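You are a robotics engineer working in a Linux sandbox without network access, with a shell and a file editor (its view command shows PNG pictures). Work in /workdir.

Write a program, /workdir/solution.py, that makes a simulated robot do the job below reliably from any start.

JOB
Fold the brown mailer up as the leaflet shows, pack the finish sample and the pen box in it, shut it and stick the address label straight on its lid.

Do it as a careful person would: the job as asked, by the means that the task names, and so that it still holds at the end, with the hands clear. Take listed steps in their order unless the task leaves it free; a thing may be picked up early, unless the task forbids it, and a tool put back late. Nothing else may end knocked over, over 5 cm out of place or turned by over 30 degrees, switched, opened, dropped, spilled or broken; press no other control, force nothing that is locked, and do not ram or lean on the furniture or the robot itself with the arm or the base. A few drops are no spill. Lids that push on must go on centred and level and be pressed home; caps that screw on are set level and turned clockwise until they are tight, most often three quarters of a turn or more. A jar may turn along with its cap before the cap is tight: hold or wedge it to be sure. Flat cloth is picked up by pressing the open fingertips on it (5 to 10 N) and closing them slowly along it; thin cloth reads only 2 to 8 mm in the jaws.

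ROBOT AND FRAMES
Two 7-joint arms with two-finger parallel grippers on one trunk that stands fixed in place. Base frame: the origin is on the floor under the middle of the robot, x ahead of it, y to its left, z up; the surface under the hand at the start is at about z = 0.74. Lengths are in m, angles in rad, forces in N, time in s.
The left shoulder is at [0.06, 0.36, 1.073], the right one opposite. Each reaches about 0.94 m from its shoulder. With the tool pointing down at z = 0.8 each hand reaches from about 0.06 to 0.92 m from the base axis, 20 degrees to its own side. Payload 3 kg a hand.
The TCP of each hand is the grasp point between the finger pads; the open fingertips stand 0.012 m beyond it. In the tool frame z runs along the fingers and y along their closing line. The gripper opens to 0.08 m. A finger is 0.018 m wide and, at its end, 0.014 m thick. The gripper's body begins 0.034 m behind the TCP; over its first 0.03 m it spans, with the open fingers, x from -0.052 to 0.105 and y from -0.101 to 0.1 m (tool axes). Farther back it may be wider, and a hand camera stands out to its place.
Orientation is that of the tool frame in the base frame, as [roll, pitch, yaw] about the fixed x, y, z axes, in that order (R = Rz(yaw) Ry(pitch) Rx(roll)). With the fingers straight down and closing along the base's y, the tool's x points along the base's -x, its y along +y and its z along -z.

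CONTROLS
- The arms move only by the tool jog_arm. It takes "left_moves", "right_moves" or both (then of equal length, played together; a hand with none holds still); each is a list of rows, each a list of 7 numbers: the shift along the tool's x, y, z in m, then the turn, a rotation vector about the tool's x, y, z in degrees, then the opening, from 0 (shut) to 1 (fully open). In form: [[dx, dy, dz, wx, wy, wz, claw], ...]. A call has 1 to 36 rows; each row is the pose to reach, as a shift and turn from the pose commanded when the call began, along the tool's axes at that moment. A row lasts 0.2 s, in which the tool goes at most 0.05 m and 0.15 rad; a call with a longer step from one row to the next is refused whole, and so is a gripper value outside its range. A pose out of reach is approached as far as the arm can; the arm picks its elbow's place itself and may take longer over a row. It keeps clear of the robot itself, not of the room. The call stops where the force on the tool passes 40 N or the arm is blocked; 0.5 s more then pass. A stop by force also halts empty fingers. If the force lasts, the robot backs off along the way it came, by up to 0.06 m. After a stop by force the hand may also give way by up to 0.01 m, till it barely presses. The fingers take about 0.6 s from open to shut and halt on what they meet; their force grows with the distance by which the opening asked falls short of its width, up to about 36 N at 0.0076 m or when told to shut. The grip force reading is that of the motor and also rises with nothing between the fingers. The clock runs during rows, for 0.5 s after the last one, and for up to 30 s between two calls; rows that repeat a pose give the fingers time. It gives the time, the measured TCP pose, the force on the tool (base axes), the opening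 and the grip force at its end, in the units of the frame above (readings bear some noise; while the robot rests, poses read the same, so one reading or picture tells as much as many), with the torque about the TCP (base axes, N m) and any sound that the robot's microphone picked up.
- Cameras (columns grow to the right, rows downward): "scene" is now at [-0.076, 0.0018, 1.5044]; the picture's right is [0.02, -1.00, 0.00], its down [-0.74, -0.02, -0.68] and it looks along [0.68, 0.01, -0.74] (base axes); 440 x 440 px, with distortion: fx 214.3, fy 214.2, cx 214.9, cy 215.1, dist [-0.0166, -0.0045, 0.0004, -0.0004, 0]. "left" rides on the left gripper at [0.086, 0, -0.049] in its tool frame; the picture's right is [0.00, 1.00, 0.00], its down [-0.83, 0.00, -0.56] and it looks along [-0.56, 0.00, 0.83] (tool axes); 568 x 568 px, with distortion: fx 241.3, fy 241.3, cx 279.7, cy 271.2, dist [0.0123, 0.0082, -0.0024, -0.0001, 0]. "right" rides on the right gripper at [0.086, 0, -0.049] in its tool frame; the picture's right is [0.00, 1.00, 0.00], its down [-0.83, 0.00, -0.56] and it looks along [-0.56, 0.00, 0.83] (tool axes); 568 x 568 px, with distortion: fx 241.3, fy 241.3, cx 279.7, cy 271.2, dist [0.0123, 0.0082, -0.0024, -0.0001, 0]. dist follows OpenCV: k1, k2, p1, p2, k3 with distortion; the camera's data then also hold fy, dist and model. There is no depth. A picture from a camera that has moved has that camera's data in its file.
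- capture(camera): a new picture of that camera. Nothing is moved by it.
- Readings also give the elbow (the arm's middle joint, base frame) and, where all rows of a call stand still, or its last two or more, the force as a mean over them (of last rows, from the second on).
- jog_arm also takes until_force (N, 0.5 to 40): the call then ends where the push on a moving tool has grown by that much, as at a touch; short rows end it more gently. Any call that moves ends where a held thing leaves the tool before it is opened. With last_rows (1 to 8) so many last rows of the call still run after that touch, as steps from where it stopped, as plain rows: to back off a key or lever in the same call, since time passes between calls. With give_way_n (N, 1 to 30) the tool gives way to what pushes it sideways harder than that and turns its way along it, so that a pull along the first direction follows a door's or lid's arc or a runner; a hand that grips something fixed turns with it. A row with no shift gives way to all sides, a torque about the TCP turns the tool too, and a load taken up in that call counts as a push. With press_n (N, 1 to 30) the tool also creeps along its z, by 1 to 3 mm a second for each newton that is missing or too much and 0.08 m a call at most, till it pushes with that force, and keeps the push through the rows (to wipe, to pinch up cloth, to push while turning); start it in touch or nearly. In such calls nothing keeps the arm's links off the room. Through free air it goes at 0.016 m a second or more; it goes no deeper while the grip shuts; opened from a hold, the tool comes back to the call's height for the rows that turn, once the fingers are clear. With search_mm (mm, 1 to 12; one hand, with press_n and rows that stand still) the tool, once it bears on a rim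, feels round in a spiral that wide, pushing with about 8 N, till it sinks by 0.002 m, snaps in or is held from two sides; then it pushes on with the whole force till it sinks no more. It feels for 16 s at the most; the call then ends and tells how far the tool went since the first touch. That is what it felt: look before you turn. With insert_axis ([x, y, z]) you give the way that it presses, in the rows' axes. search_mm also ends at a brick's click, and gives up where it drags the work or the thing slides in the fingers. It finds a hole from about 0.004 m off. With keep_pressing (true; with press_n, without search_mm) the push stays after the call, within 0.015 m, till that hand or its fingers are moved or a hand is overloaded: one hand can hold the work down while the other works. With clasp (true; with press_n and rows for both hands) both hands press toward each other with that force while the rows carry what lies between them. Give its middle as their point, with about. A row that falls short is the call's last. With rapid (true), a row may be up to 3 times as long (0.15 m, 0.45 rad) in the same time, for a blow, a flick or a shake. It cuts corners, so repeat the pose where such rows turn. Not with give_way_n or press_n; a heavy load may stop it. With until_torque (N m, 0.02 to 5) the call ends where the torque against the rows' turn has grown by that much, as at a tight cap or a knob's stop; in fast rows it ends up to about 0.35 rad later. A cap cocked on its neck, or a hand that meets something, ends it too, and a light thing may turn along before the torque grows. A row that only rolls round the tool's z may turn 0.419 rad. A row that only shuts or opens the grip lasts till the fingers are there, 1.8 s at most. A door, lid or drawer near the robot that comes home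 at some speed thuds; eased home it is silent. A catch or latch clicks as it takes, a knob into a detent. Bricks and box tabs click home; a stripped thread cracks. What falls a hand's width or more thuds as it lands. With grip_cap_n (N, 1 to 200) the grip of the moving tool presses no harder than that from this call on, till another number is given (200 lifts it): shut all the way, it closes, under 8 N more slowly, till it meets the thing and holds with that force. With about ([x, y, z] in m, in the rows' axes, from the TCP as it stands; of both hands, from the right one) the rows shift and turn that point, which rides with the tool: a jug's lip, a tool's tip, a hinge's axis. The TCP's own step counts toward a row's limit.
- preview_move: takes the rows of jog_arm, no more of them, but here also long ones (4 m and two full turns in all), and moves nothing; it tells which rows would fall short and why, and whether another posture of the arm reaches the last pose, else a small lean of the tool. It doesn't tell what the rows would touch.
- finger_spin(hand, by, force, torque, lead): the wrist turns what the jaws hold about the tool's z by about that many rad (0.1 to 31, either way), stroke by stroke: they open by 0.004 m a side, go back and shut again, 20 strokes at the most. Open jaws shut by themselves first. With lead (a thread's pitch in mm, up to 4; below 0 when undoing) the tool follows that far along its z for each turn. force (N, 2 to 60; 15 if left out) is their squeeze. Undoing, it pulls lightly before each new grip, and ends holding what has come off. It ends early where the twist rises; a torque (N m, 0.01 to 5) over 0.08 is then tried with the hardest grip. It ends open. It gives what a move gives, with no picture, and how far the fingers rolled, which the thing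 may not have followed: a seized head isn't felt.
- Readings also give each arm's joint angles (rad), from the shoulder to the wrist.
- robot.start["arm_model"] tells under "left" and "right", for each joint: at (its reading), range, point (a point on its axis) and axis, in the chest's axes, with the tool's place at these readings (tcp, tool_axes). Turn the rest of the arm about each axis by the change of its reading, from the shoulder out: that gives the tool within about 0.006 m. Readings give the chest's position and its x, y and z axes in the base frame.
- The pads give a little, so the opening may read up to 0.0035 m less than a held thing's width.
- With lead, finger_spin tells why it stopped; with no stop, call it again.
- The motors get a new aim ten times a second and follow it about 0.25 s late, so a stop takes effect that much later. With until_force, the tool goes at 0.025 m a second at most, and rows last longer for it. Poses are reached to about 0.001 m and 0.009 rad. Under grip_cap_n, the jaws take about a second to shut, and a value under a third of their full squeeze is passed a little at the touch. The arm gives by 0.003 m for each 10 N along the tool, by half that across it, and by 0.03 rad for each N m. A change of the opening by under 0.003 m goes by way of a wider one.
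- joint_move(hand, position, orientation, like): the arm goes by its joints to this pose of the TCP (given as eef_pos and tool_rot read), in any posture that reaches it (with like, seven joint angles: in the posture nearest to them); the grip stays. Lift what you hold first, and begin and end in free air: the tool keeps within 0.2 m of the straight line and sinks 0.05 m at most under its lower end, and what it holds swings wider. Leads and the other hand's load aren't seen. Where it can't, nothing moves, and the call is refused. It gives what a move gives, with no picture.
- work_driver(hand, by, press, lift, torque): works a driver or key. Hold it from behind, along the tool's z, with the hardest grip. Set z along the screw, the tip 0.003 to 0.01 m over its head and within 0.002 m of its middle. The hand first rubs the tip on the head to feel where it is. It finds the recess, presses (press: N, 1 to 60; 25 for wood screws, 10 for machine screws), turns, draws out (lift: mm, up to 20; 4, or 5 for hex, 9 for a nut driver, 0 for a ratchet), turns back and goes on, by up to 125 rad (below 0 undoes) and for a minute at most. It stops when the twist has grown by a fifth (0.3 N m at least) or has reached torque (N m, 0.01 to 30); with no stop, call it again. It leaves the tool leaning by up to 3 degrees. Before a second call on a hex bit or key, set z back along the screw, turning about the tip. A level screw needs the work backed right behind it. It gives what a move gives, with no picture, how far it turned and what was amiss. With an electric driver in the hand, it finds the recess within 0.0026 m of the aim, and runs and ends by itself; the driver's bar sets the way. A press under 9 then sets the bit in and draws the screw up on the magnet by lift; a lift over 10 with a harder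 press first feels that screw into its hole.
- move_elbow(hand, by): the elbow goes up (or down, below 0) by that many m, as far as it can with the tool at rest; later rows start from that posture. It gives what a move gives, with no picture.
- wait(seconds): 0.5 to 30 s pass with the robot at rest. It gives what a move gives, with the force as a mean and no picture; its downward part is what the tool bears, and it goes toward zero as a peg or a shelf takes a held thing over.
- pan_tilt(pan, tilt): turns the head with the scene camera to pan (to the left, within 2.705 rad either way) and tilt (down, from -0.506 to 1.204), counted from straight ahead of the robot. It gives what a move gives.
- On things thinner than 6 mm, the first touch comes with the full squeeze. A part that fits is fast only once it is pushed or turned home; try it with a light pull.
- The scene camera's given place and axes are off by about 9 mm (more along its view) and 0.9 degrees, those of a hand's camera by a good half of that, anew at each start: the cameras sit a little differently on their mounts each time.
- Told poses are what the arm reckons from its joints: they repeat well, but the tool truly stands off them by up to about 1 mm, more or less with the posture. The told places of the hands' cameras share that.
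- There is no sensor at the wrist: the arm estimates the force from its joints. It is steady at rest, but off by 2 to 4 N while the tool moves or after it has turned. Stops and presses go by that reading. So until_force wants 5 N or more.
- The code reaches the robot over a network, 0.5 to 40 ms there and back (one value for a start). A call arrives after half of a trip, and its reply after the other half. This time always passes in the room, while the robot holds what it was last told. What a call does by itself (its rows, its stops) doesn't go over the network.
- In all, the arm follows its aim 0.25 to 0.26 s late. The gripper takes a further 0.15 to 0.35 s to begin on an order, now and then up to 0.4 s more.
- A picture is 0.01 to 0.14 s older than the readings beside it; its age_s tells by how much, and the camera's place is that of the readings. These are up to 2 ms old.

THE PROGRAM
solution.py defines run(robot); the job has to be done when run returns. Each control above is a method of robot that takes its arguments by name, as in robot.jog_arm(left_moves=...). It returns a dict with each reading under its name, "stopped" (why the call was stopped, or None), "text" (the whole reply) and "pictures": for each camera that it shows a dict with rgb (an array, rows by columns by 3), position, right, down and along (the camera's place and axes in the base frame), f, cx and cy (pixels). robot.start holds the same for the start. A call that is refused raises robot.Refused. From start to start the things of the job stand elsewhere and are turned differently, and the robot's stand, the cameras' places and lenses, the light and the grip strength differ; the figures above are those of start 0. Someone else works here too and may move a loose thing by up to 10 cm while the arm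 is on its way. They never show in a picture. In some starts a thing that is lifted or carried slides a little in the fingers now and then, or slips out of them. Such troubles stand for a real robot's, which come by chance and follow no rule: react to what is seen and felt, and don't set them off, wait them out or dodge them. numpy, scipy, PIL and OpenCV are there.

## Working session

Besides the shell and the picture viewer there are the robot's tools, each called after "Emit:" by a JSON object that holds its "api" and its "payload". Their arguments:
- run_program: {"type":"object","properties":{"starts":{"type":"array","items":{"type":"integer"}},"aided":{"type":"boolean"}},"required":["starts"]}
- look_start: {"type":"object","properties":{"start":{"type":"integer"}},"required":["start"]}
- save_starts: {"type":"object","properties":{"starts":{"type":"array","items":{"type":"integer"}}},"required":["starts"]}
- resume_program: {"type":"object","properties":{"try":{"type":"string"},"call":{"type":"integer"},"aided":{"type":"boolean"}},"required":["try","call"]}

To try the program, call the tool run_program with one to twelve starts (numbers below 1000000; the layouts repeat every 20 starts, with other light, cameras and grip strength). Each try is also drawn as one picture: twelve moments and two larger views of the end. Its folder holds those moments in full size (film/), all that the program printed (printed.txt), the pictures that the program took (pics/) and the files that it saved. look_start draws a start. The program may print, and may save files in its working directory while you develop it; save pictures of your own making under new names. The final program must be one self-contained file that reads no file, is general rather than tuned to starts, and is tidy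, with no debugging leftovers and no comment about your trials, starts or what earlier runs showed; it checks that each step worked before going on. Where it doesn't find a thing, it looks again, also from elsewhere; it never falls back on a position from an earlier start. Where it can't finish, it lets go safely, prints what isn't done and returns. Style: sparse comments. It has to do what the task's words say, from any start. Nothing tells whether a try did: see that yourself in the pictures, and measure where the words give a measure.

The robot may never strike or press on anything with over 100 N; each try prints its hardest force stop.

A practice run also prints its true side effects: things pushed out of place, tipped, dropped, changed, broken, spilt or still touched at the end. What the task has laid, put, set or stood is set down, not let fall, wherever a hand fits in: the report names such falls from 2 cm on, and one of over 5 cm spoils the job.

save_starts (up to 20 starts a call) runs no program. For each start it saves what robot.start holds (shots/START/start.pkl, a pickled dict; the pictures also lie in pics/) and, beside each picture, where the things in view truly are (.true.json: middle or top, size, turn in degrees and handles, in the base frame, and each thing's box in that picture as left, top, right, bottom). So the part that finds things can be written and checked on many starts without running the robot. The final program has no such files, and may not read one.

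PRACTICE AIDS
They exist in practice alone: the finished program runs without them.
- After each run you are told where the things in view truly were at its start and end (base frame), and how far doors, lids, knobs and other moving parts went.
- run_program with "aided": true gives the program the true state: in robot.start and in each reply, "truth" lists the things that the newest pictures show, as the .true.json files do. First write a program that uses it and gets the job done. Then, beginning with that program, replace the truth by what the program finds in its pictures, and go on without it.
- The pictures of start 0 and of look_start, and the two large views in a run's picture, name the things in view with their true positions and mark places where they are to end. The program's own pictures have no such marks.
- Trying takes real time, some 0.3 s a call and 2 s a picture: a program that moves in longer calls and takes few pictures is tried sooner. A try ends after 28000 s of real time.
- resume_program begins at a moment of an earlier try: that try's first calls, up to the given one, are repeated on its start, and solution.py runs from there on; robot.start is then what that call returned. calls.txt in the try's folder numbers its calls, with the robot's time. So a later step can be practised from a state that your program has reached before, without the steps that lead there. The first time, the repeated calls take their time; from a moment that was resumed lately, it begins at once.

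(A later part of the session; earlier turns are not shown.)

```bash
cd /workdir && cat dev/cell.py dev/drag.py dev/main.py
```

```text
CAMERAS = (*HANDS, 'scene')
MIDDLE = 45
LOOKS = {'finish sample': ('teal', [SAMPLE], 17),
         'pen box': ('light', [PEN_BODY], 0.1),
         'pen box print': ('dark', [PEN_BAND, PEN_WORDS], 0.1),
         'address label': ('light', [LABEL], 0.1),
         'label on card': ('plain', [LABEL], 0.1)}
TOPS = {'finish sample': (17,), 'pen box': (17, 34), 'address label': (75,)}


class Cell(Arms):
    """The arms, their cameras and what they know of the table: F is the mailer's base, `folds` its creases."""

    def __init__(self, robot):
        super().__init__(robot)
        self.mount = {camera: np.zeros(8) for camera in CAMERAS}
        self.grey = {camera: np.ones(3) for camera in CAMERAS}
        self.F = self.edge = self.views = None
        self.folds, self.seen, self.places = {}, {}, {}

    def limbs(self, h):
        """Fingers, palm, camera, wrist and forearm, each as the corners of a solid."""
        P = self.measured(h)
        boxes = [(-10, 10, side * P.g / 2, side * (P.g / 2 + 22), -34, 12) for side in SIDE]
        boxes += [(-52, 32, -103, 103, -70, -34), (30, 105, -45, 45, -100, -34), (-65, 65, -80, 80, -280, -70)]
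        solids = [P.p + P.R.apply(prism(rect(*box[:4]), *box[4:]).reshape(-1, 3)) for box in boxes]
        elbow = np.array(self.r[h + '_elbow']) * 1000 - [0, 0, TABLE]
        return solids + [np.r_[solids[-1][:4], elbow + 90 * np.r_[np.eye(3), -np.eye(3)]]]

    def see(self, camera):
        hidden = [s for h in HANDS for s in self.limbs(h)[:6 if camera == 'scene' else 3 if camera == h else 5]]
        return View(self.look(camera), self.mount[camera], self.grey[camera], hidden)

    def balance(self, camera, views, places):
        """Takes the table's colour as that camera's grey and returns the views corrected by it."""
        colours = np.concatenate([view.at(view.rgb, places).reshape(-1, 3) for view in views])
        colours = colours[colours.max(1) < 248] + 1
        if len(colours) > 50:
            self.grey[camera] = np.median(colours / colours.mean(1, keepdims=True), 0)
        print('grey', camera, len(colours), self.grey[camera].round(3))  #dbg
        return [View(view.picture, view.mount, self.grey[camera], view.hands) for view in views]

    def match(self, views, F, folds, reaches=(14, 9, 6, 4, 3)):
        """Fits the mailer and its bent creases to the views; returns how much of its outline agrees, too."""
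        def scene(x):
            prisms = [F.moved(*x[:3]).point(p) for p in mailer(dict(zip(folds, x[3:])))]
            return [(view, prisms) for view in views]

        x, share = fit(scene, 'card', [0, 0, 0, *folds.values()], [15, 15, 6] + [5] * len(folds), reaches)
        return share, F.moved(*x[:3]), dict(zip(folds, x[3:]))

    def locate(self, cameras=HANDS):
        views = [self.see(camera) for camera in cameras]
        best = self.match(views, self.F, self.folds)
        if best[0] < 0.75:
            F = sweep(views + [self.see('scene')], mailer(self.folds), self.F)
            best = best_of([best, self.match(views, F, self.folds, (24, 14, 9, 6, 4, 3))])
        if not best[1].near(self.F, 15, 6):
            best = best_of([best, self.match(views, best[1], self.folds, (24, 14, 14, 9, 6, 4, 3))])
        need(best[0] > 0.5, 'the mailer is not where or as it should be')
        self.views, (_, self.F, self.seen) = views, best
        return self.F

    def bent(self, folds):
        """Looks whether these creases now stand at the given angles rather than as they did."""
        before, self.folds = self.folds, {**self.folds, **folds}
        F = self.locate()
        self.folds = max(self.folds, before, key=lambda angles: self.match(self.views, F, angles, (9, 5, 3))[0])
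        return self.folds is not before

    def outline(self, view, name, place, top, tilt=0):
        """Fits a thing whose top is at that height to a view; returns the share of its outline found, and its place."""
        def scene(x):
            return [(view, [place.moved(*x).point(solid) for solid in solids])]

        colour, shapes, thickness = LOOKS[name]
        solids = [prism(shape, -thickness, 0) @ rot('y', tilt).as_matrix() + [0, 0, top] for shape in shapes]
        x, share = fit(scene, colour, [0, 0, 0], [10, 10, 10], (12, 8, 5, 3))
        return share, place.moved(*x)


def find_blank(A):
    for _ in range(2):
        view, = A.balance('scene', [A.see('scene')], grid(370, 660, -500, 500, 0, 6))
        score, F = spot(view, 'mailer', grid(100, 940, -600, 600, 3))
        if score > 0.3:
            return view, F
        park(A, *HAND)
    raise Failed('the flat mailer was not found')


def survey(A):
    """Finds the flat blank and, from views of it, how the three cameras really sit; then the table's edge."""
    flat = mailer({})
    for _ in range(3):
        overview, F = find_blank(A)
        middle, views = F.point([0, MIDDLE, 0]), {h: [] for h in HANDS}
        for ahead, aside, turn in ((0, 170, 80), (-40, 130, -45)):
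            goals = {HAND[side]: Pose([max(middle[0], 480) + ahead, middle[1] - side * aside, 230], plumb(180 + side * turn), 80)
                     for side in HAND}
            hover(A, goals, 230)
            for h in HANDS:
                views[h].append(A.see(h))
        table = grid(370, 660, -500, 500, 0, 6)
        table = table[np.linalg.norm(table - middle, axis=2) > 240][None]
        views = {h: A.balance(h, views[h], table) for h in HANDS}

        def scene(x):
            for h, mount in zip(HANDS, x[3:].reshape(2, 8)):
                for view in views[h]:
                    view.mount = mount
            return [(view, [F.moved(*x[:3]).point(p) for p in flat]) for h in HANDS for view in views[h]]

        x, share = fit(scene, 'card', [0] * 3 + 2 * ([0] * 7 + [-0.5]), [25, 25, 6] + 2 * [4, 4, 8, 0.5, 0.5, 0.5, 0.3, 0.5],
                          (30, 20, 14, 9, 6, 4, 3))
        print('survey %.2f' % share, x.round(1).tolist())  #dbg
        if share > 0.8:
            break
    else:
        raise Failed('the views of the flat mailer do not agree')
    A.F = F.moved(*x[:3])
    A.mount.update(zip(HANDS, x[3:].reshape(2, 8)))

    def from_head(mount):
        overview.mount = mount
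        return [(overview, [A.F.point(p) for p in flat])]

    guess = np.r_[overview.axes @ (A.F.o - F.o), np.zeros(5)]
    A.mount['scene'] = overview.mount = fit(from_head, 'card', guess, [8, 8, 16, 0.8, 0.8, 0.8, 0.3, 0.3], (24, 16, 12, 10))[0]
    A.edge = table_edge([overview, *views['left'], *views['right']])
    print('edge %.1f' % A.edge, A.mount['scene'].round(1).tolist())  #dbg
    park(A, *HAND)
    overview = A.see('scene')
    A.places = {name: spot(overview, name, zone(A, name))[1] for name in TOPS}
    print(*['%s(%.0f %.0f %.0f)' % (n[:3], *ft(P)) for n, P in A.places.items() if P])  #dbg


def zone(A, name):
    """Where to look for a thing."""
    return grid(300, 860, -700, 0, 75) if name == 'address label' else grid(int(A.edge), int(A.edge) + 520, -150, 660, 17)


def facing(I):
    """The same place, its x pointing where the left hand's camera can stand: toward the robot and away from the box."""
    return I.moved(0, 0, 180) if abs(wrap(I.yaw - (185 if I.o[1] > 400 else 160))) > 90 else I


def inspect(A, view, name, place):
    """The thing's exact place and the height of its top, if the view shows it near the given place."""
    x, y = place.o[:2].astype(int)
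    if name == 'finish sample':
        pen, top = inspect(A, view, 'pen box', place)
        if pen:
            view.hands = view.hands + [pen.point(prism(rect(-56, 56, -13, 13), top - 17, top))]
    score, near = spot(view, name, grid(x - 190, x + 190, y - 190, y + 190, int(np.mean(TOPS[name]))))
    if score < 0.25:
        return None, None
    fits = [(*A.outline(view, name, near, top), top) for top in TOPS[name]]
    if name == 'pen box' and best_of(fits)[0] < 0.9:
        # On a table that looks as white as the pen box only its print shows; after a fall it may lean on the sample.
        sample = A.places['finish sample']
        top = 34 if sample and np.linalg.norm(sample.o - near.o) < 39 else 17
        fits.append((*A.outline(view, 'pen box print', near, top), top))
        share, found = best_of(A.outline(view, name, near.moved(along, 0), 29, tilt) for along in (0, -20, 20) for tilt in (-14, 14))
        fits.append((share - 0.08, found, 29))
    share, found, top = best_of(fits)
    verify(A, name, found, view, '%.2f %.2f top %d' % (score, share, top))  #dbg
    return (found, top) if share > 0.7 else (None, None)


def find(A, name):
    """Brings a hand over the thing and returns its place and height; looks around where it is not at the last known place."""
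    side = 1 if name == 'address label' else -1
    h, place = HAND[side], A.places[name]
    lookouts = [(520, 300), (520, 520), (520, 80), (640, 300)]
    untwist(A, side)
    for _ in range(9):
        if place:
            x, y, _ = place.o
            P = Pose([max(x, 520), y, 170], plumb(100), 80) if side > 0 else \
                Pose([np.clip(x, 380, A.edge + DEPTH - 60), y, 110], plumb(facing(place).yaw), 80)
            hover(A, {h: P}, P.p[2])
            near, top = inspect(A, A.see(h), name, place)
            if near and np.linalg.norm(near.o - place.o) < 35:
                A.places[name] = near
                return near, top
            place = near
        elif lookouts:
            x, y = lookouts.pop(0)
            hover(A, {h: Pose([x, -side * y, 280], plumb(180), 80)}, 280)
            score, place = best_of(spot(A.see(camera), name, zone(A, name)) for camera in (h, 'scene'))
            place = place if score > 0.25 else None
    raise Failed('the %s was not found' % name)


PRESS_POINTS = np.array([[side * x, y, 0] for side in (-1, 1) for x, y in (
    (30, -90), (65, -90), (105, -80), (125, -32), (170, -28), (170, 0), (170, 28), (125, 32), (105, 78), (60, 110),
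    (85, 145), (100, 172), (50, 190), (15, 195), (40, 235), (60, -45), (60, 0), (60, 55), (110, 0), (20, 150))], float)


def sliding(side):
    """Wrist leaning away from the robot, so that the hand never lines up with the forearm."""
    return rot('z', -15 * side) * rot('y', 13) * plumb(180)


def drag(A, F, G):
    """Slides the flat blank toward G under the fingertips of both hands."""
    here, there = F.moved(0, MIDDLE), G.moved(0, MIDDLE)
    turn = wrap(there.yaw - here.yaw)
    if abs(turn) > 30:
        there = Frame(max(there.o[0] + 30, 390), there.o[1], there.yaw)
    far = np.linalg.norm(there.o - here.o)
    limit = 25 if far > 60 else 50
    there = Frame(*there.o[:2], here.yaw + np.clip(turn, -limit, limit))
    way = [Frame(*here.toward(there, t).o[:2], here.toward(there, t * t).yaw).moved(0, -MIDDLE) for t in np.linspace(0, 1, 9)]
    tracks = np.array([H.point(PRESS_POINTS) for H in way])
    usable = (tracks[..., 0].min(0) > A.edge + 25) & (tracks[..., 0].max(0) < A.edge + DEPTH - 65)
    usable &= np.linalg.norm(tracks - feeder(A), axis=2).min(0) > 215
    apart = tracks[:, :, None] - tracks[:, None, :]
    score = np.minimum(apart[..., 1].min(0), 290) - 0.2 * np.abs(apart[..., 0].mean(0)) - 1e3 * ~(usable[:, None] & usable)
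    picks = np.unravel_index(score.argmax(), score.shape)
    paths = {HAND[side]: [BASE.pose(p - [0, 0, 1.5], sliding(side), 0, (-8.8, 0, 12)) for p in tracks[:, i]]
             for side, i in zip(HAND, picks)}
    land(A, {h: path[0] for h, path in paths.items()}, 50)
    A.move(paths, v=18)
    A.F = way[np.argmin(sum(np.linalg.norm([P.p - A.cmd[h].p for P in path], axis=1) for h, path in paths.items()))]
    show(A, 'dragged %.0f' % score.max(), A.F)  #dbg


def overlook(A):
    """Both hands look down on the flat blank."""
    x, y, _ = A.F.point([0, MIDDLE, 0])
    hover(A, dict(A.cmd), 50)
    for side in HAND:
        untwist(A, side)
    hover(A, {HAND[side]: Pose([max(x - 40, 380), y - side * 150, 130], sliding(side)) for side in HAND}, 50)
    return A.locate()


def align(A):
    """Slides the blank till it lies square, its front wall over the table's edge."""
    G = Frame(A.edge + 70, 80, -90)
    for _ in range(14):
        F = overlook(A)
        if (np.abs(G.local(F.o)) < [15, 4.5, 1]).all() and abs(wrap(F.yaw - G.yaw)) < 3:
            return
        drag(A, F, G)
    raise Failed('the flat mailer could not be slid into place')


def prepare(A):
    find(A, 'address label')
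    pile_up(A, aside=True)


def lookout(F, side, g=0):
    return F.pose([side * 200, -40, 120], plumb(-90 + side * 45), g)


def bench(A, room):
    """A place for the mailer, at least that far to the left of the label feeder."""
    return Frame(min(A.edge + 207, 480), np.clip(feeder(A)[1] + room, 105, 250), -90)


def fold_front(A):
    for _ in range(3):
        if catch_front(A, A.F):
            return raise_front(A, A.F)
        align(A)
    raise Failed('the front wall could not be gripped')


def fold_back(A):
    F, G = Frame(A.edge + 7, A.F.o[1], -90), Frame(max(440, A.edge + 100), 125, -62)
    raise_back(A, F, G, catch_flap(A, F))
    A.F, A.folds = G, {'front': 70, 'back': 78, 'lid': 5, 'flap': 5}


def to_bench(A):
    G = bench(A, 385)
    A.go({'left': lookout(G, -1).up(80), 'right': A.cmd['right'].up(100)})
    A.go({'left': lookout(G, -1), 'right': Pose(A.cmd['right'].p, plumb(-90), 44)})
    A.swivel('right', -0.2)
    A.swivel('left', 0)
    carry(A, G, 1)


def left_ears(A):
    A.locate()
    face_ears(A, -1)
    for end in (-1, 1):
        fold_ear(A, -1, end)
        leave_ear(A, -1, end)


def left_wall(A):
    """The wall latches only while front and back stand upright; pinching a right ear to either of them sees to that."""
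    close_side(A, bench(A, 385), -1)
    leave_front(A, 1)
    face_ears(A, 1)
    for _ in range(3):
        fold_ear(A, 1, 1)
        press_wall(A, -1)
        leave_ear(A, 1, 1)
        fold_ear(A, 1, -1)
        press_wall(A, -1)
        if A.clicks:
            break
        leave_ear(A, 1, -1)
    leave_wall(A, -1)
    take_front(A, -1)
    leave_ear(A, 1, -1)


def right_wall(A):
    close_side(A, bench(A, 455), 1)
    for _ in range(3):
        press_wall(A, 1)
        if A.clicks:
            break
    leave_wall(A, 1)


def settle(A):
    """Leaves the box where both hands reach it well."""
    G = bench(A, 345)
    hover(A, {'right': lookout(G, 1)}, 130)
    carry(A, G, -1)
    leave_front(A, -1)
    A.go({'left': lookout(G, -1)})
    A.locate()


JOB = (('finding the things', (survey, prepare)),
       ('folding the mailer', (align, fold_front, fold_back, to_bench, left_ears, left_wall, right_wall, settle)),
       ('packing it', (pack,)),
       ('shutting it', (crease_wings, fold_wings, bend_flap, steer_flap, shut_lid)),
       ('labelling it', (peel_label, stick_label, press_label)))


def withdraw(A):
    """Sets down what a hand carries, opens the fingers and takes both hands clear."""
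    for h in HANDS:
        if A.cmd[h].g == 0 and (A.layers(h) == 4 or 0.15 < A.measured(h).g < 1):
            A.move({h: A.cmd[h].up(min(0, 18 - A.cmd[h].p[2]))}, v=20, until_force=6)
        P = A.cmd[h].gap(A.measured(h).g + 16)
        A.move({h: P}, grip_cap_n=200)
        A.move({h: [P.back(60), P.back(60).up(60)]}, v=80)


def run(robot):
    A = Cell(robot)
    for done, (_, stages) in enumerate(JOB):
        try:
            for stage in stages:
                stage(A)
        except (Failed, robot.Refused) as trouble:
            print('Not done: %s (%s).' % (', '.join(name for name, _ in JOB[done:]), trouble))
            withdraw(A)
            return
    print('Done: the mailer is folded, packed, shut and labelled.')
```

```bash
cd /workdir && cat dev/pack.py dev/aid.py dev/aid2.py off.py
```

```text
DEPTH = 410


def set_free(A, name, other):
    """Finds a thing; where the leaflet or the other thing leaves the hand no room, slides it away under the fingertips."""
    for _ in range(4):
        place, top = find(A, name)
        excess = place.o[0] + np.abs(cs(place.yaw)) @ [32, 101] - (A.edge + DEPTH + 17)
        apart = place.o - (A.places[other] or place).o
        if excess > 0 and place.o[1] < 410:
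            shift = [-excess - 20, 0, 0]
        elif 39 < np.linalg.norm(apart) < 90 and top == 17:
            shift = apart * (105 / np.linalg.norm(apart) - 1)
        else:
            return facing(place), top
        P = BASE.pose(place.o + [0, 0, top - 2.5], rot('y', -12) * plumb(180), 0, (8.8, 0, 12))
        hover(A, {'left': P.shifted([-60, 0, 0])}, 70)
        A.go({'left': [P.up(50), P.up(15)]}, v=120)
        A.move({'left': P}, v=14)
        A.move({'left': P.shifted(shift)}, v=22)
        A.go({'left': A.cmd['left'].up(50)})
        A.places[name] = Frame(*(place.o + shift)[:2], place.yaw)
    raise Failed('there is no room to grip the %s' % name)


def pick(A, P, width):
    """Takes what lies at P; tells whether it is as wide as it should be, and lets go if not."""
    hover(A, {'left': P}, 70)
    if not A.move({'left': P}, v=50):
        A.grip('left', 0)
        if holds(A, width):
            return True
    let_go(A, width)
    return False


def let_go(A, width):
    A.grip('left', width + 16)
    A.go({'left': A.cmd['left'].up(70)}, v=150)


def holds(A, width):
    return abs(A.measured('left').g - width) < 5


def transfer(A, P, Q, width):
    """Carries a thing from P to Q and sets it down there; tells whether it got there."""
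    if not pick(A, P, width):
        return False
    start = A.cmd['left'].up(max(30, Q.p[2] - P.p[2] + 12))
    above = Q.up(start.p[2] - Q.p[2])
    A.move({'left': [start] + [unwind(start, above, t) for t in (0.5, 1)] + [Q.up(10)]}, v=150, retries=0)
    show(A, 'carried')  #dbg
    arrived = holds(A, width)
    if arrived:
        A.move({'left': A.cmd['left'].up(Q.p[2] - A.cmd['left'].p[2])}, v=18)
    let_go(A, width)
    return arrived


def pile_up(A, aside):
    """Lays the pen box across the sample, to go into the box as one, and returns the sample's place; `aside` is clear of the work."""
    spares = [Frame(x, y, 180) for x in (590, 645, 700) for y in (450, 495)]
    for _ in range(12):
        S, _ = set_free(A, 'finish sample', 'pen box')
        if aside and (S.o[0] < 575 or S.o[1] < 435):
            pen = A.places['pen box'] or find(A, 'pen box')[0]
            spare = max(spares, key=lambda G: min(np.linalg.norm(G.o - pen.o), 135))
            A.places['finish sample'] = transfer(A, S.pose([0, 0, 6], plumb(0), 80), spare.pose([0, 0, 6.5], plumb(0)), 53) and spare
            continue
        seat = facing(S.moved(-20, 0, 90))
        pen, top = set_free(A, 'pen box', 'finish sample')
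        if top == 34 and (np.abs(seat.local(pen.o)) < [7, 5, 1]).all() and abs(wrap(pen.yaw - seat.yaw, 180)) < 7:
            return S
        A.places['pen box'] = transfer(A, pen.pose([0, 0, top - 11], plumb(0), 60), seat.pose([0, 0, 24], plumb(0)), 25) and seat
    raise Failed('the pen box could not be laid on the finish sample')


def piled(view, S, top):
    """Tells whether the view shows the sample at S, with the pen box hiding its far end."""
    near, far = (np.nan_to_num(view.at(view.teal, S.point(grid(x, x + 12, -15, 15, 0) + [0, 0, top]))).mean() for x in (12, -28))
    print('piled %.2f %.2f' % (near, far))  #dbg
    return near > 0.5 and far < 0.3


def slide(A):
    """How far the carried pile has slid toward the camera; infinite if a part of it is gone."""
    P, view = A.cmd['left'], A.see('left')
    S, top = Frame(*P.p[:2], P.R.as_euler('xyz', degrees=True)[2]).moved(-15, 0), P.p[2] - 2
    dump(A, 'load', [view], P=enc(P))  #dbg
    if not (holds(A, 53) and piled(view, S, top)):
        return np.inf
    view.hands.append(S.point(prism(rect(-60, -7, -56, 56), top, top + 17)))
    share, found = A.outline(view, 'finish sample', S, top)
    print('slide %.2f %.1f' % (share, S.local(found.o)[0]))  #dbg
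    return S.local(found.o)[0] if share > 0.5 else np.inf


def lower_pile(A):
    """Carries the pile to the box and lowers it into it, while the right hand looks on; tells whether it got there."""
    def at(x, y, z):
        return A.F.pose([x, y - 11, z + 19], plumb(-90))

    def bring(v, *poses):
        return not A.move({'left': poses, 'right': lookout(A.F, 1)}, v, retries=0) and holds(A, 53)

    A.locate(('right', 'scene'))
    P, beside = A.cmd['left'].up(20), at(-230, 50, 8)
    if not (bring(60, P) and bring(150, unwind(P, beside, 0.5), beside) and abs(slide(A)) < 7 and bring(100, at(-190, -15, 62))):
        return False
    for _ in range(3):
        F = A.locate(CAMERAS)
        if not bring(150, at(-30, -15, 62), at(0, -7, 62)):
            return False
        if A.locate().near(F, 6, 3):
            break
    show(A, 'above', F)  #dbg
    y = slide(A)
    return abs(y) < 9 and bring(60, at(0, y - 4, 60), at(0, y - 4, 25), at(0, y, 10)) and bring(20, at(0, y, 0))


def packed(A):
    """Looks into the box and tells whether both things lie in it."""
    hover(A, {'left': A.F.pose([0, -15, 89], plumb(-90), 70)}, 101)
    inside, view = A.locate().point(grid(-66, 67, -36, 43, 30)), A.views[0]
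    teal, plain = (np.nan_to_num(view.at(image, inside)) > 0.5 for image in (view.teal, view.plain))
    show(A, 'contents %.2f %.2f' % (teal.mean(), (plain & ~teal).mean()), A.F)  #dbg
    sample, pen = teal.mean() > 0.12, (plain & ~teal).mean() > 0.1
    need(sample == pen, 'only one of the two things has got into the mailer')
    return sample


def make_room(A):
    """Moves the box away from what has dropped beside it."""
    F = A.F
    if F.o[1] > max(feeder(A)[1] + 300, 50):
        A.F = F.moved(100, 0)
        A.go({'right': lookout(A.F, 1)})
        transfer(A, F.pose([-80, -22, 42], plumb(-90), 36), A.F.pose([-80, -22, 42], plumb(-90)), 9)
        A.locate(CAMERAS)


def pack(A):
    """Puts the sample into the box by its near end, the pen box riding on it."""
    for _ in range(6):
        start = pile_up(A, aside=False).pose([15, 0, 7], plumb(0))
        if not pick(A, start.gap(80), 53):
            continue
        if not lower_pile(A) and holds(A, 53):
            if A.F.local(A.cmd['left'].p)[0] > -190:
                hover(A, {'left': A.F.pose([-230, -26, 81], plumb(-90))}, 93)
            hover(A, {'left': start}, 93)
            A.move({'left': start.up(25)}, v=100)
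            A.move({'left': start}, v=18, until_force=8)
        let_go(A, 51)
        if A.F.local(A.cmd['left'].p)[0] > -200:
            if packed(A):
                return
            make_room(A)
        A.places.update({'finish sample': None, 'pen box': None})
    raise Failed('the finish sample and the pen box did not get into the mailer')
VERB=0; JOINTS=0; FINE=[]
KNOWN={}
def things(A):
    KNOWN.update({t['name']:t for t in A.r.get('truth',[])}); return KNOWN
def tframe(A,name='brown mailer'):
    m=things(A)[name]; yaw=m['yaw']; T={t['name']:t for t in A.r['truth']}
    if name=='brown mailer' and all(abs(t.get('now',0))<1 for n,t in T.items() if 'front' not in n) and 'brown mailer tuck flap' in T:
        d=np.array(T['brown mailer tuck flap']['pivot'])-m['centre']; yaw=np.degrees(np.arctan2(d[1],d[0]))-90
    return Frame(m['centre'][0]*1000,m['centre'][1]*1000,yaw)
def short(n): return ''.join(w[0] for w in n.split()[2:]).upper()
def show(A,tag,F=None,cam=None,only=None,**ang):
    if cam:
        for c in cam.split(): A.look(c)
    T={t['name']:t for t in A.r.get('truth',[])}
    s=f"{tag} t={A.r['time']:.0f}"
    if 'brown mailer' in T:
        m=T['brown mailer']; F_=F or BASE
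        s+=" M(%.0f %.0f %.0f) %.0f/%s"%(*F_.local(np.array(m['centre'])*1000-[0,0,TABLE]),wrap(m['yaw']-F_.yaw),m['tilt'])
    now={short(n):round(t['now']) for n,t in sorted(T.items()) if 'now' in t}
    s+=' '+' '.join(f"{n}={a}" for n,a in now.items() if (abs(a-LAST.get(n,0))>1 or n in ang) and n not in FINE)
    s+=''.join(' %s?'%n for n in ang if n not in now)
    if FINE: s+=' ['+' '.join('%.1f'%t['now'] for k in FINE for n,t in T.items() if short(n)==k)+']'
    LAST.update({n:a for n,a in now.items() if abs(a-LAST.get(n,0))>1 or n in ang})
    for h in HANDS:
        f=(F or BASE).R.inv().apply(A.force(h))
        s+=' %s(%.0f %.0f %.0f|%.1f)'%(h[0],*f,A.r[h+'_finger_gap']*1000)
        if F is not None and VERB:
            m=A.measured(h); e=(*F.R.inv().apply(m.p-A.cmd[h].p),np.degrees((m.R*A.cmd[h].R.inv()).magnitude()))
            if np.abs(e).max()>1.5: s+='e(%.0f %.0f %.0f/%.0f)'%e
    for h in HANDS:
        q=A.r[h+'_joint angles']
        if abs(q[5])<0.15: s+=' SING'+h[0]+str([round(x,1) for x in q]).replace(' ','')
    if JOINTS: s+=' q'+' '.join(str([round(q,1) for q in A.r[h+'_joint angles']]).replace(' ','') for h in HANDS)
    extra=[l for l in A.r['text'].split('\n') if 'sound' in l.lower() or 'click' in l.lower() or 'heard' in l.lower()]
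    print(s.replace('-0 ','0 ').replace('-0)','0)').replace('-0|','0|'),*extra)
LAST={}
def run(robot):
    try: trial(robot)
    except Failed as e:
        print('FAILED',str(e)[:60])
        for c in('scene','left','right'): robot.capture(camera=c)
import json
LOG={}; RESUME={}
class Arms(Arms):
    def __init__(s,robot):
        super().__init__(robot); k='%.1f'%robot.start['time']
        if RESUME and robot.start['time']>0:
            k=min(RESUME,key=lambda t:abs(float(t)-robot.start['time'])); s.cmd={h:Pose(v[:3],Rot.from_rotvec(v[3:6]),v[6]) for h,v in RESUME[k].items()}; LOG[k]=RESUME[k]
    def force(s,h): return np.array(s.r[h+'_ft_force'])
    def note(s): LOG['%.2f'%s.r['time']]={h:np.r_[P.p,P.R.as_rotvec(),P.g].round(5).tolist() for h,P in s.cmd.items()}
    def move(s,*a,**k):
        w=super().move(*a,**k); s.note(); return w
    def wait(s,t): super().wait(t); s.note()
    def swivel(s,*a,**k): super().swivel(*a,**k); s.note()
def run(robot):
    try: trial(robot)
    except Failed as e:
        print('FAILED',str(e)[:70])
        for c in('scene','left','right'): robot.capture(camera=c)
    finally: json.dump(LOG,open('cmd.json','w'))
def lab(A,tag,F,cam='right'):
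    if 'truth' not in A.r: return show(A,tag,None if F.o[1]<-150 else F)
    for c in cam.split(): A.look(c)
    for t in A.r['truth']:
        if t['name']=='address label': print(tag,'t=%.1f'%A.r['time'],'label (%.1f %.1f %.1f)'%tuple(F.local(np.array(t['centre'])*1000-[0,0,TABLE])),'yaw %.0f'%wrap(t['yaw']-F.yaw),{k:v for k,v in t.items() if k not in('name','centre','yaw','box')},*[' %s(%.0f %.0f %.0f|%.1f)'%(h[0],*F.R.inv().apply(A.force(h)),A.r[h+'_finger_gap']*1000) for h in HANDS])


import pickle,base64,zlib
def tnow(A):
    return {t['name'][13:]:t['now'] for t in A.r.get('truth',[]) if 'now' in t}
TN={'front':'front wall','back':'back wall','lid':'lid','flap':'tuck flap',**{a+' '+s:s+' '+b for s in HANDS for a,b in(('front ear','front ear'),('back ear','back ear'),('wing','lid wing'),('outer','outer wall'),('ridge','wall top'),('inner','inner wall'))}}
DUMP=1; ND=[0]
def dump(A,kind,views,**k):
    if DUMP: ND[0]+=1; pickle.dump(dict(kind=kind,t=A.r['time'],views=[(v.picture,v.mount,v.grey_,v.hands) for v in views],truth=dict(FRESH),**k),open('d%02d.pkl'%ND[0],'wb'))
FRESH={}
def ft(F): return (*F.o[:2],F.yaw)
def verify(A,name,I,view,txt):
    t=FRESH.get(name); dump(A,name,[view],I=I and ft(I))
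    if I: print(name[:3],txt,'(%.0f %.0f %.0f)'%ft(I) if I else None,'err %.1f %.1f %.1f'%(*(I.o[:2]-np.array(t['centre'][:2])*1000),wrap(I.yaw-t['yaw'],180)) if t and I else '')
WAS={}
def watch(A):
    for t in A.r.get('truth',[]):
        n=t['name']
        if n not in('finish sample','pen box','brown mailer','label feeder'): continue
        p=np.array(t['centre'])*1000-[0,0,TABLE]; P=A.measured('left'); q=P.R.inv().apply(p-P.p)
        held=n[0] in 'fp' and np.linalg.norm(q)<60 and A.cmd['left'].g==0 and P.g>(40 if n[0]=='f' else 20)
        v=np.r_[q,wrap(t['yaw']-P.R.as_euler('xyz',degrees=True)[2]+45,180)-45,t['tilt']] if held else np.r_[p,t['yaw'],t['tilt']]
        o=WAS.get(n)
        if o is None or o[0]!=held or np.abs(wrap(o[1]-v)).max()>(25 if n[0]=='b' else 2.5):
            WAS[n]=held,v
            if o is not None and (n[0]!='b' or A.F and np.linalg.norm(A.F.o-p)>25 and min(A.cmd[h].p[2] for h in HANDS)>100): print('  ',n[:3],'held' if held else 'at','t=%.0f'%A.r['time'],*['%.0f'%x for x in v])
    if A.r.get('heard'): print('   heard',A.r['heard'])
class View(View):
    def __init__(s,p,m,g,h=()): s.grey_=g; super().__init__(p,m,g,h)
GAIN={}
class Cell(Cell):
    def look(s,c):
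        p=super().look(c)
        if c in GAIN: p={**p,'rgb':np.clip(np.asarray(p['rgb'],float)*GAIN[c],0,255).astype(np.uint8)}
        return p
    def move(s,*a,**k):
        FRESH.clear(); w=super().move(*a,**k); watch(s); return w
    def see(s,c):
        v=super().see(c); FRESH.update({t['name']:t for t in s.r.get('truth',[])}); return v
    def match(s,views,F,folds,*a,**k):
        r=super().match(views,F,folds,*a,**k); dump(s,'mailer',views,F=ft(F),folds=dict(folds)); G=r[1]
        o='loc#%d t=%.0f %.2f d(%.1f %.1f %.1f)'%(ND[0],s.r['time'],r[0],*F.local(G.o)[:2],G.yaw-F.yaw); t=FRESH.get('brown mailer')
        if t: o+=' err(%.1f %.1f %.1f)'%(*-G.local(np.array(t['centre'])*1000)[:2],wrap(G.yaw-t['yaw']))
        for n,a in r[2].items():
            t=FRESH.get('brown mailer '+TN[n],{}).get('now')
            if abs(a-folds[n])>7 or t is not None and abs(t-a)>7: o+=' %s=%.0f'%(short('b m '+TN[n]),a)+('/%.0f'%t if t is not None else '')
        print(o); return r
HOOK=lambda A:0; CUR=[]; STATE=None; STAGES=(0,99)
def enc(v): return ('F',*ft(v)) if isinstance(v,Frame) else ('P',v.p,v.R.as_rotvec(),v.g) if isinstance(v,Pose) else {k:enc(x) for k,x in v.items()} if isinstance(v,dict) else v
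def dec(v): return {k:dec(x) for k,x in v.items()} if isinstance(v,dict) else v if not isinstance(v,tuple) else Frame(*v[1:]) if v[0]=='F' else Pose(v[1],Rot.from_rotvec(v[2]),v[3])
def trial(robot):
    global VERB; VERB=1; A=Cell(robot); CUR.append(A)
    if STATE: A.__dict__.update(dec(pickle.loads(zlib.decompress(base64.b64decode(STATE)))))
    HOOK(A)
    for i,step in enumerate([s for _,ss in JOB for s in ss]+[None]):
        if i<STAGES[0]: continue
        open('state%d.txt'%i,'w').write(base64.b64encode(zlib.compress(pickle.dumps(enc({k:v for k,v in A.__dict__.items() if k not in('robot','r','views')})))).decode())
        print('== s%d'%i,*[str([round(q,1) for q in A.r[h+'_joint angles']]).replace(' ','') for h in HANDS],'t=%.1f'%A.r['time'])
        if i>STAGES[1] or not step: break
        step(A)
def run(robot):
    try: trial(robot)
    except Failed as e:
        print('FAILED',str(e)[:90])
        for c in('scene','left','right'): robot.capture(camera=c)
        withdraw(CUR[0])
import builtins,sys
def print(*a,**k):
    if 'robot_link' not in sys.argv[0] and 'solution' not in sys.argv[0]: return builtins.print(*a,**k)
    with open('log.txt','a') as f: builtins.print(*a,**k,file=f)
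    if str(a[0])[:4] in('FAIL','Not ','Done'): builtins.print(*a,**k)
import pickle,glob,sys,numpy as np
G={}; exec(open('/workdir/solution.py').read(),G); G['DUMP']=0; globals().update({k:v for k,v in G.items() if not k.startswith('__')})
def load(run,n):
    d=pickle.load(open(glob.glob(f'/workdir/runs/{run}/**/d{n:02d}.pkl',recursive=True)[0],'rb'))
    d['views']=[View(*v) for v in d['views']]; FRESH.clear(); FRESH.update(d['truth']); return d
def cell(d):
    A=Cell.__new__(Cell); A.folds=d.get('folds',{}); A.r={'time':d['t']}; return A
```

```bash
cd /workdir && cat dev/front.py dev/sides.py
```

```text
def leaning(side, deg):
    """Fingers closing along the mailer's y, camera outward, wrist leaning out to that side."""
    return rot('y', side * deg) * plumb(90 - 90 * side)


def on_pad(F, p, R, g, toward, over=0.0):
    """Puts p on the pad of the finger that lies toward the given direction, `over` mm from its tip."""
    return F.pose(p, R, g, (0, np.sign(R.apply([0, 1, 0]) @ toward) * g / 2, 12 - over))


def unwind(P, Q, t):
    """A pose between two, the camera passing on the robot's side so that the wrist stays in range."""
    def split(R):
        z = R.apply([0, 0, 1])
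        axis = np.cross([0, 0, -1], z)
        tilt = axis / max(np.linalg.norm(axis), 1e-9) * np.arccos(np.clip(-z[2], -1, 1))
        x = (Rot.from_rotvec(-tilt) * R).apply([1, 0, 0])
        return np.r_[tilt, np.degrees(np.arctan2(x[1], x[0])) % 360]
    mean = (1 - t) * split(P.R) + t * split(Q.R)
    return Pose(P.p + t * (Q.p - P.p), Rot.from_rotvec(mean[:3]) * plumb(mean[3]), Q.g)


def hover(A, goals, height):
    """Rises to the given height, crosses over and stays there."""
    def high(P):
        return P.up(max(0.0, height - P.p[2]))
    ends = {h: (high(A.cmd[h]), high(P)) for h, P in goals.items()}
    A.go({h: [P] + [unwind(P, Q, t) for t in (0.33, 0.67, 1)] for h, (P, Q) in ends.items()})


def park(A, *sides):
    hover(A, {HAND[side]: Pose([590, -side * 360, 290], plumb(180), 80) for side in sides}, 230)


def untwist(A, side):
    """Working close to its shoulder can wind an arm up; this unwinds it high above the table."""
    h = HAND[side]
    q = A.r[h + '_joint angles']
    if abs(q[2]) > 0.8 or abs(q[4]) > 1.8:
        park(A, side)
        A.r = A.robot.move_elbow(hand=h, by=0.3)
        print('untwist', h, q, A.r[h + '_joint angles'])  #dbg
        A.rejoint(h, [0, 0, 0, 2.15, 0, 1, 0])
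        print(A.r[h + '_joint angles'])  #dbg


def land(A, goals, height=90):
    hover(A, goals, height)
    A.go({h: P.up(max(0.0, 24 - P.p[2])) for h, P in goals.items()}, v=200)
    if A.move(goals, v=14):
        A.go(goals, v=8)


def touch_down(A, h, depth):
    """Lowers what the hand holds till it meets the table; returns the height of the fingertips."""
    need(A.move({h: A.cmd[h].up(-depth)}, v=8, until_force=6), 'the card in the %s hand does not reach the table' % h)
    return A.measured(h).p[2] - 12


def fork(A, h):
    """Shuts the fingers on a panel whose edge lies on one of them, which turns the panel up."""
    for _ in range(3):
        if A.layers(h) > 1:
            A.grip(h, 20)
            A.grip(h, 0)
    return A.layers(h) == 1


def between(a, b, step):
    a, b = np.array(a, float), np.array(b, float)
    return [a + t * (b - a) for t in steps(0, 1, step / max(np.abs(b - a).max(), 1e-6))]


def under_front(F, y, z, lean):
    return on_pad(F, [30, y, z], rot('x', lean) * plumb(0), 54, [0, -1, 0], 14)


def front_grip(F, side, x, lean, roll=0.0, g=0.0, r=40.0):
    """The hand on the front wall, r from its crease, about which it rolls the wall outward."""
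    p = np.array([side * x, -51.5, 1.5]) + rot('x', roll).apply([0, 0, r])
    return F.pose(p, rot('x', roll) * leaning(side, lean), g)


def catch_front(A, F):
    """Lifts the front wall where it overhangs the table; tells whether the right hand has got hold of it."""
    pin = F.pose([-25, 195, -2], leaning(-1, 18), 56, (8.8, 0, 12))
    goals = {'left': pin.up(1), 'right': under_front(F, -124, 26, 20)}
    hover(A, goals, 90)
    A.swivel('left', 0)
    A.swivel('right', 1.3)
    land(A, goals)
    A.go({'right': [under_front(F, -124, 0, 20), under_front(F, -108, 0, 20), under_front(F, -105, 28, 25),
                    under_front(F, -99, 50, 35)]}, v=40)
    show(A, 'under', F)  #dbg
    A.go({'right': A.cmd['right'].shifted(F.R.apply([0, -8, -9])).gap(20)}, v=6)
    A.go({'left': [pin.up(20), pin.shifted(F.R.apply([-50, 30, 40])), pin.shifted(F.R.apply([-140, 30, 60]))],
          'right': A.cmd['right'].gap(0)})
    A.wait(0.5)
    show(A, 'fgrip', F)  #dbg
    if fork(A, 'right'):
        return True
    A.go({'right': [under_front(F, -99, 50, 35), under_front(F, -135, 40, 20)]}, v=40)
    return False


def raise_front(A, F):
    """Creases the front wall and keeps hold of it."""
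    A.go({'right': [front_grip(F, 1, 30, 0, roll, r=42) for roll in steps(35, 0, 8)]})
    r = touch_down(A, 'right', 22)
    show(A, 'r%.0f' % r, F)  #dbg
    A.go({'right': [front_grip(F, 1, 30, 0, roll, r=r) for roll in steps(0, -32, 8)]})
    A.wait(8)
    show(A, 'f122', F, FW=122)  #dbg
    A.go({'right': [front_grip(F, 1, 30, 0, roll, r=r) for roll in steps(-32, 14, 8)]})
    A.grip('right', 24)
    A.go({'right': front_grip(F, 1, 30, 20, 14, 24), 'left': under_flap(F, 240, 120)})
    show(A, 'loose', F, FW=68)  #dbg
    need(A.pinch('right'), 'the front wall has slipped away')


def under_flap(F, y, z):
    return on_pad(F, [0, y, z], rot('x', -35) * plumb(180), 38, [0, 1, 0], 14)


def flap_grip(F, r, wall, flap):
    """The hand on the tuck flap, r from its crease; back wall and lid lie in line. Angles are to the table."""
    return F.pose([0, *([51.5, 1.5] + 158.7 * cs(wall) + r * cs(flap))], rot('x', flap - 90) * plumb(180))


def catch_flap(A, F):
    """Seesaws the blank on the table's edge at F, so that a finger gets under the tuck flap, and grips that."""
    for _ in range(3):
        A.go({'right': front_grip(F, 1, 30, 20).up(1), 'left': under_flap(F, 282, 100)}, v=120)
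        A.go({'right': front_grip(F, 1, 30, 20, 12).up(-10)}, v=20)
        show(A, 'tipped', F, 'left')  #dbg
        A.go({'left': under_flap(F, 282, 33)}, v=100)
        A.go({'left': under_flap(F, 252, 33)}, v=40)
        show(A, 'in', F)  #dbg
        A.go({'right': front_grip(F, 1, 30, 20)})
        A.grip('right', 60)
        if fork(A, 'left'):
            break
        show(A, 'missed', F)  #dbg
        A.grip('left', 38)
        A.go({'left': under_flap(F, 282, 33)}, v=40)
        need(A.pinch('right'), 'the front wall has slipped away')
    need(A.layers('left') == 1, 'the tuck flap could not be gripped')
    show(A, 'shut', F)  #dbg
    A.go({'left': [flap_grip(F, 36, 0, a) for a in steps(55, 90, 8)]}, v=60)
    r = touch_down(A, 'left', 26)
    show(A, 'r%.0f' % r, F, TF=90)  #dbg
    A.go({'left': [flap_grip(F, r, 0, a) for a in steps(90, 62, 8)]})
    need(A.pinch('right'), 'the front wall has slipped away')
    show(A, 'flap', F, TF=62)  #dbg
    return r - 1.5


def raise_back(A, F, G, r):
    """Swings back wall and lid up while carrying the blank to G, then folds them far over."""
    last = (0, 62, 0, 0)
    for stage in ((45, 50, -8, 0.4), (86, 68, 3, 0.9), (42, 56, 2, 1)):
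        way = [(F.toward(G, t), wall, flap, roll) for wall, flap, roll, t in between(last, stage, 6)]
        A.go({'left': [flap_grip(H, r, wall, flap) for H, wall, flap, _ in way],
              'right': [front_grip(H, 1, 30, 20, roll).up(1) for H, _, _, roll in way]}, v=140)
        last = stage
        show(A, stage, way[-1][0], BW=stage[0], TF=stage[1] - stage[0], FW=90 - stage[2])  #dbg
    A.go({'right': front_grip(G, 1, 30, 20, 18)})
    A.grip('right', 30)
    show(A, 'relaxed', G)  #dbg
    land(A, {'right': G.pose([184, 0, -5], leaning(1, 12), 58, (8.8, 0, 12))}, 85)
    show(A, 'held', G)  #dbg
    A.go({'left': [flap_grip(G, r + 3, *k) for k in between((42, 52), (100, 82), 6)]}, v=140)
    show(A, 'b100', G, BW=100, TF=-18)  #dbg
    A.go({'left': [flap_grip(G, r + 3, *k) for k in between((100, 82), (151, 125), 6)]}, v=140)
    show(A, 'b153', G, BW=147, TF=-24)  #dbg
    A.wait(10)
    need(A.layers('left'), 'the tuck flap has slipped away')
    A.go({'left': [flap_grip(G, r + 3, *k) for k in between((151, 125), (82, 84), 7)]}, v=160)
    show(A, 'b84', G, BW=84, TF=0)  #dbg
    A.grip('left', 50)
    A.go({'left': A.cmd['left'].up(55)})
    show(A, 'bfree', G, 'scene', BW=77)  #dbg




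EARS = {-1: 'front ear', 1: 'back ear'}


def from_side(side, pitch):
    """Fingers pointing in from that side and closing along the mailer's y, camera up."""
    return rot('y', side * (90 - pitch)) * plumb(90 + 90 * side)


def ear_pose(F, side, end, u, v, g=72, roll=0):
    """The inner finger's pad, u outside the ear's crease and v inside the front (end -1) or back wall."""
    R = rot('x', -end * roll) * from_side(side, 37)
    return on_pad(F, [side * (80 + u), end * (51.5 - v), 23], R, g, [0, -end, 0])


def fold_ear(A, side, end):
    """Pushes an ear round its corner and pinches it against its wall, so that it stays turned in."""
    def at(*k):
        return ear_pose(A.F, side, end, *k)

    h = HAND[side]
    e = ('R' if side > 0 else 'L') + ('FE' if end < 0 else 'BE')  #dbg
    for _ in range(3):
        A.go({h: [at(70, -38), at(43, -38)]})
        show(A, 'behind', A.F)  #dbg
        A.go({h: [at(43, -16), at(39, -2), at(28, 9), at(12, 14), at(-13, 16)]}, v=45)
        show(A, 'in', A.F, **{e: 125})  #dbg
        A.go({h: at(-13, 1, 0, 3)}, v=30)
        A.wait(0.5)
        show(A, 'pinch', A.F, **{e: 175})  #dbg
        if A.layers(h) == 2:
            A.folds[EARS[end] + SIDE[side]] = 93
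            return
        leave_ear(A, side, end)
    raise Failed('the%s %s could not be folded' % (SIDE[side], EARS[end]))


def leave_ear(A, side, end):
    A.grip(HAND[side], 40)
    A.go({HAND[side]: [ear_pose(A.F, side, end, u, 14) for u in (14, 70)] + [ear_pose(A.F, side, -1, 70, 50)]}, v=90)
    show(A, 'free', A.F, **{('R' if side > 0 else 'L') + ('FE' if end < 0 else 'BE'): 96})  #dbg


def face_ears(A, side):
    hover(A, {HAND[side]: ear_pose(A.F, side, -1, 75, 50)}, 110)
    A.swivel(HAND[side], 0)


def wall_pose(F, side, x, z, lean=0, g=0):
    """Fingers astride a side wall; x and z give the tip of the inner finger's pad."""
    return on_pad(F, [side * x, -22, z], rot('y', side * lean) * plumb(-90), g, [-side, 0, 0])


def holding(F, side, roll=2):
    return front_grip(F, side, 48, 36, roll, r=45)


def turned(P, F, turn):
    return Pose(P.p, Rot.from_rotvec(F.R.apply(turn), degrees=True) * P.R)


def raise_wall(A, F, side):
    """Lifts the mailer with the other hand, so that a finger gets under the side wall, and bends that up."""
    def under(x, z, lean=50, g=78):
        return on_pad(F, [side * x, -22, z], rot('y', side * lean) * plumb(-90), g, [side, 0, 0])

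    h, other, held = HAND[side], HAND[-side], A.cmd[HAND[-side]]
    n = 'R' if side > 0 else 'L'  #dbg
    hover(A, {h: under(222, 25)}, 110)
    A.go({h: under(222, 25)})
    show(A, 'beside', F)  #dbg
    lifted = turned(held, F, [0, -5 * side, 0]).up(32)
    A.go({other: lifted}, v=50)
    A.go({h: under(184, 25)}, v=80)
    show(A, 'under', F)  #dbg
    lowering = {other: [lifted.toward(held, 0.5), held], h: [under(*[83, 0] + 102 * cs(a)) for a in (25, 40)]}
    if A.layers(other) != 1 or A.move(lowering, v=60, retries=0) or A.layers(other) != 1:
        A.go({h: [under(230, 40), under(230, 100)], other: lifted.gap(30)}, v=80)
        return False
    show(A, 'down', F, **{n + 'OW': 40})  #dbg
    A.go({h: [under(*[83, 0] + 104 * cs(a)) for a in steps(40, 92, 10)]}, v=80)
    show(A, 'up', F, **{n + 'OW': 90})  #dbg
    A.go({h: [under(*[83, 61] + 46 * cs(a), 40, 50) for a in steps(90, 190, 15)]}, v=60)
    show(A, 'over', F, BW=80)  #dbg
    A.go({h: [under(55, 100, 45, 50), under(110, 125, 50, 50), wall_pose(F, side, 170, 125, 50)]})
    A.go({h: wall_pose(F, side, 170, 84, 50)})
    show(A, 'off', F, **{n + 'OW': 45})  #dbg
    return A.bent({'outer' + SIDE[side]: 46, 'ridge' + SIDE[side]: 34, 'inner' + SIDE[side]: 24})


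def roll_wall(A, F, side):
    """Rolls a side wall over the ears, while the other hand holds the mailer."""
    h, A.clicks = HAND[side], 0
    way = ((112, 86, 50, 50), (82, 88, 45, 52), (56, 76, 40, 52), (49, 60, 22, 46), (52, 42, 8, 37), (60, 26, 0, 28))
    A.go({h: [wall_pose(F, side, *k) for k in way]}, v=45)
    show(A, 'rolled', F, BW=80, FW=90)  #dbg
    A.go({HAND[-side]: turned(A.cmd[HAND[-side]], F, [-2.5, 0, 0]).shifted(F.R.apply([0, 2, 0]))})
    A.go({h: wall_pose(F, side, 79.8, 36)}, v=7, grip_cap_n=14, jump=True)
    A.wait(1)
    show(A, 'shut', F, BW=80, FW=90)  #dbg
    if A.measured(h).g > 10.5:
        A.go({h: A.cmd[h].up(1)}, grip_cap_n=200)
        A.wait(1)
        show(A, 'hard', F, BW=80, FW=90)  #dbg
    A.move({h: wall_pose(F, side, 79.8, 18)}, v=8, until_force=6, grip_cap_n=14)
    A.go({h: A.cmd[h].up(-1.5)})
    show(A, 'pinch', F, BW=80, FW=90)  #dbg


def press_wall(A, side):
    """Presses the rolled wall down with the palm, and keeps pressing."""
    h = HAND[side]
    if A.cmd[h].p[2] > 22:
        A.move({h: wall_pose(A.F, side, 79.8, 9)}, v=8)
        A.wait(1)
    depth = np.clip((32 - A.r[h + '_ft_force'][2]) / 2.5, 0, max(0, A.cmd[h].p[2] - 14))
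    A.move({h: A.cmd[h].up(-depth)}, v=4)
    A.wait(2)
    show(A, 'z%.1f d%.1f' % (A.measured(h).p[2] - 12, depth), A.F, BW=80, FW=90)  #dbg


def leave_wall(A, side):
    """Opens the fingers and presses the wall's top square before the hand rises."""
    h = HAND[side]
    need(A.clicks, 'the%s wall did not click home' % SIDE[side])
    A.go({h: A.measured(h).gap(0)})
    A.grip(h, 36, grip_cap_n=200)
    A.move({h: wall_pose(A.F, side, 79.8, 7, g=36)}, v=8, until_force=18)
    show(A, 'square z%.1f' % (A.measured(h).p[2] - 12), A.F)  #dbg
    A.go({h: A.measured(h).gap(36).up(60)}, v=120)
    A.folds.update({name + SIDE[side]: 90 for name in ('outer', 'ridge', 'inner', 'front ear', 'back ear')}, back=87, front=86)
    n = 'R' if side > 0 else 'L'  #dbg
    show(A, 'seated', A.F, **{n + 'OW': 90, n + 'WT': 90, n + 'IW': 90})  #dbg


def leave_front(A, side):
    h = HAND[side]
    A.grip(h, 36)
    A.go({h: [A.cmd[h].back(45), A.cmd[h].back(60).shifted(A.F.R.apply([side * 70, -20, 0]))]})


def take_front(A, side):
    """Comes in a little ahead of the front wall, so that the palm passes the lid's wing."""
    h, ahead = HAND[side], A.F.R.apply([0, -11, 0])
    for _ in range(3):
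        hover(A, {h: holding(A.F, side).gap(44).back(80).shifted(ahead)}, 115)
        A.swivel(h, -0.2 * side)
        P = holding(A.locate(), side, 89 - A.folds['front']).gap(44)
        A.go({h: P.back(45).shifted(ahead)}, v=120)
        if not A.move({h: [P.shifted(ahead), P]}, v=80) and A.pinch(h):
            A.go({h: holding(A.F, side)})
            A.folds['front'] = 87
            show(A, 'taken', A.F, FW=88)  #dbg
            return
        leave_front(A, side)
    raise Failed('the front wall could not be gripped')


def carry(A, G, side):
    """Brings the mailer to G by its front wall, and keeps hold of it."""
    h = HAND[side]
    for _ in range(3):
        if A.layers(h) != 1:
            take_front(A, side)
        F, P, A.F = A.F, A.cmd[h], G
        Q = Pose(G.point(F.local(P.p)), G.R * F.R.inv() * P.R)
        A.move({h: [P.up(2), Q.up(2), Q]}, v=120)
        show(A, 'carried', G)  #dbg
        if A.layers(h) == 1:
            return
        leave_front(A, side)
    raise Failed('the mailer keeps slipping from the fingers')


def close_side(A, G, side):
    """Bends a side wall up and rolls it in, with the mailer at G."""
    for _ in range(3):
        carry(A, G, -side)
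        if raise_wall(A, A.locate(), side) and A.layers(HAND[-side]) == 1:
            roll_wall(A, A.F, side)
            need(A.layers(HAND[side]) == 3, 'the%s wall did not roll in' % SIDE[side])
            return
    raise Failed('the%s wall could not be raised' % SIDE[side])
```

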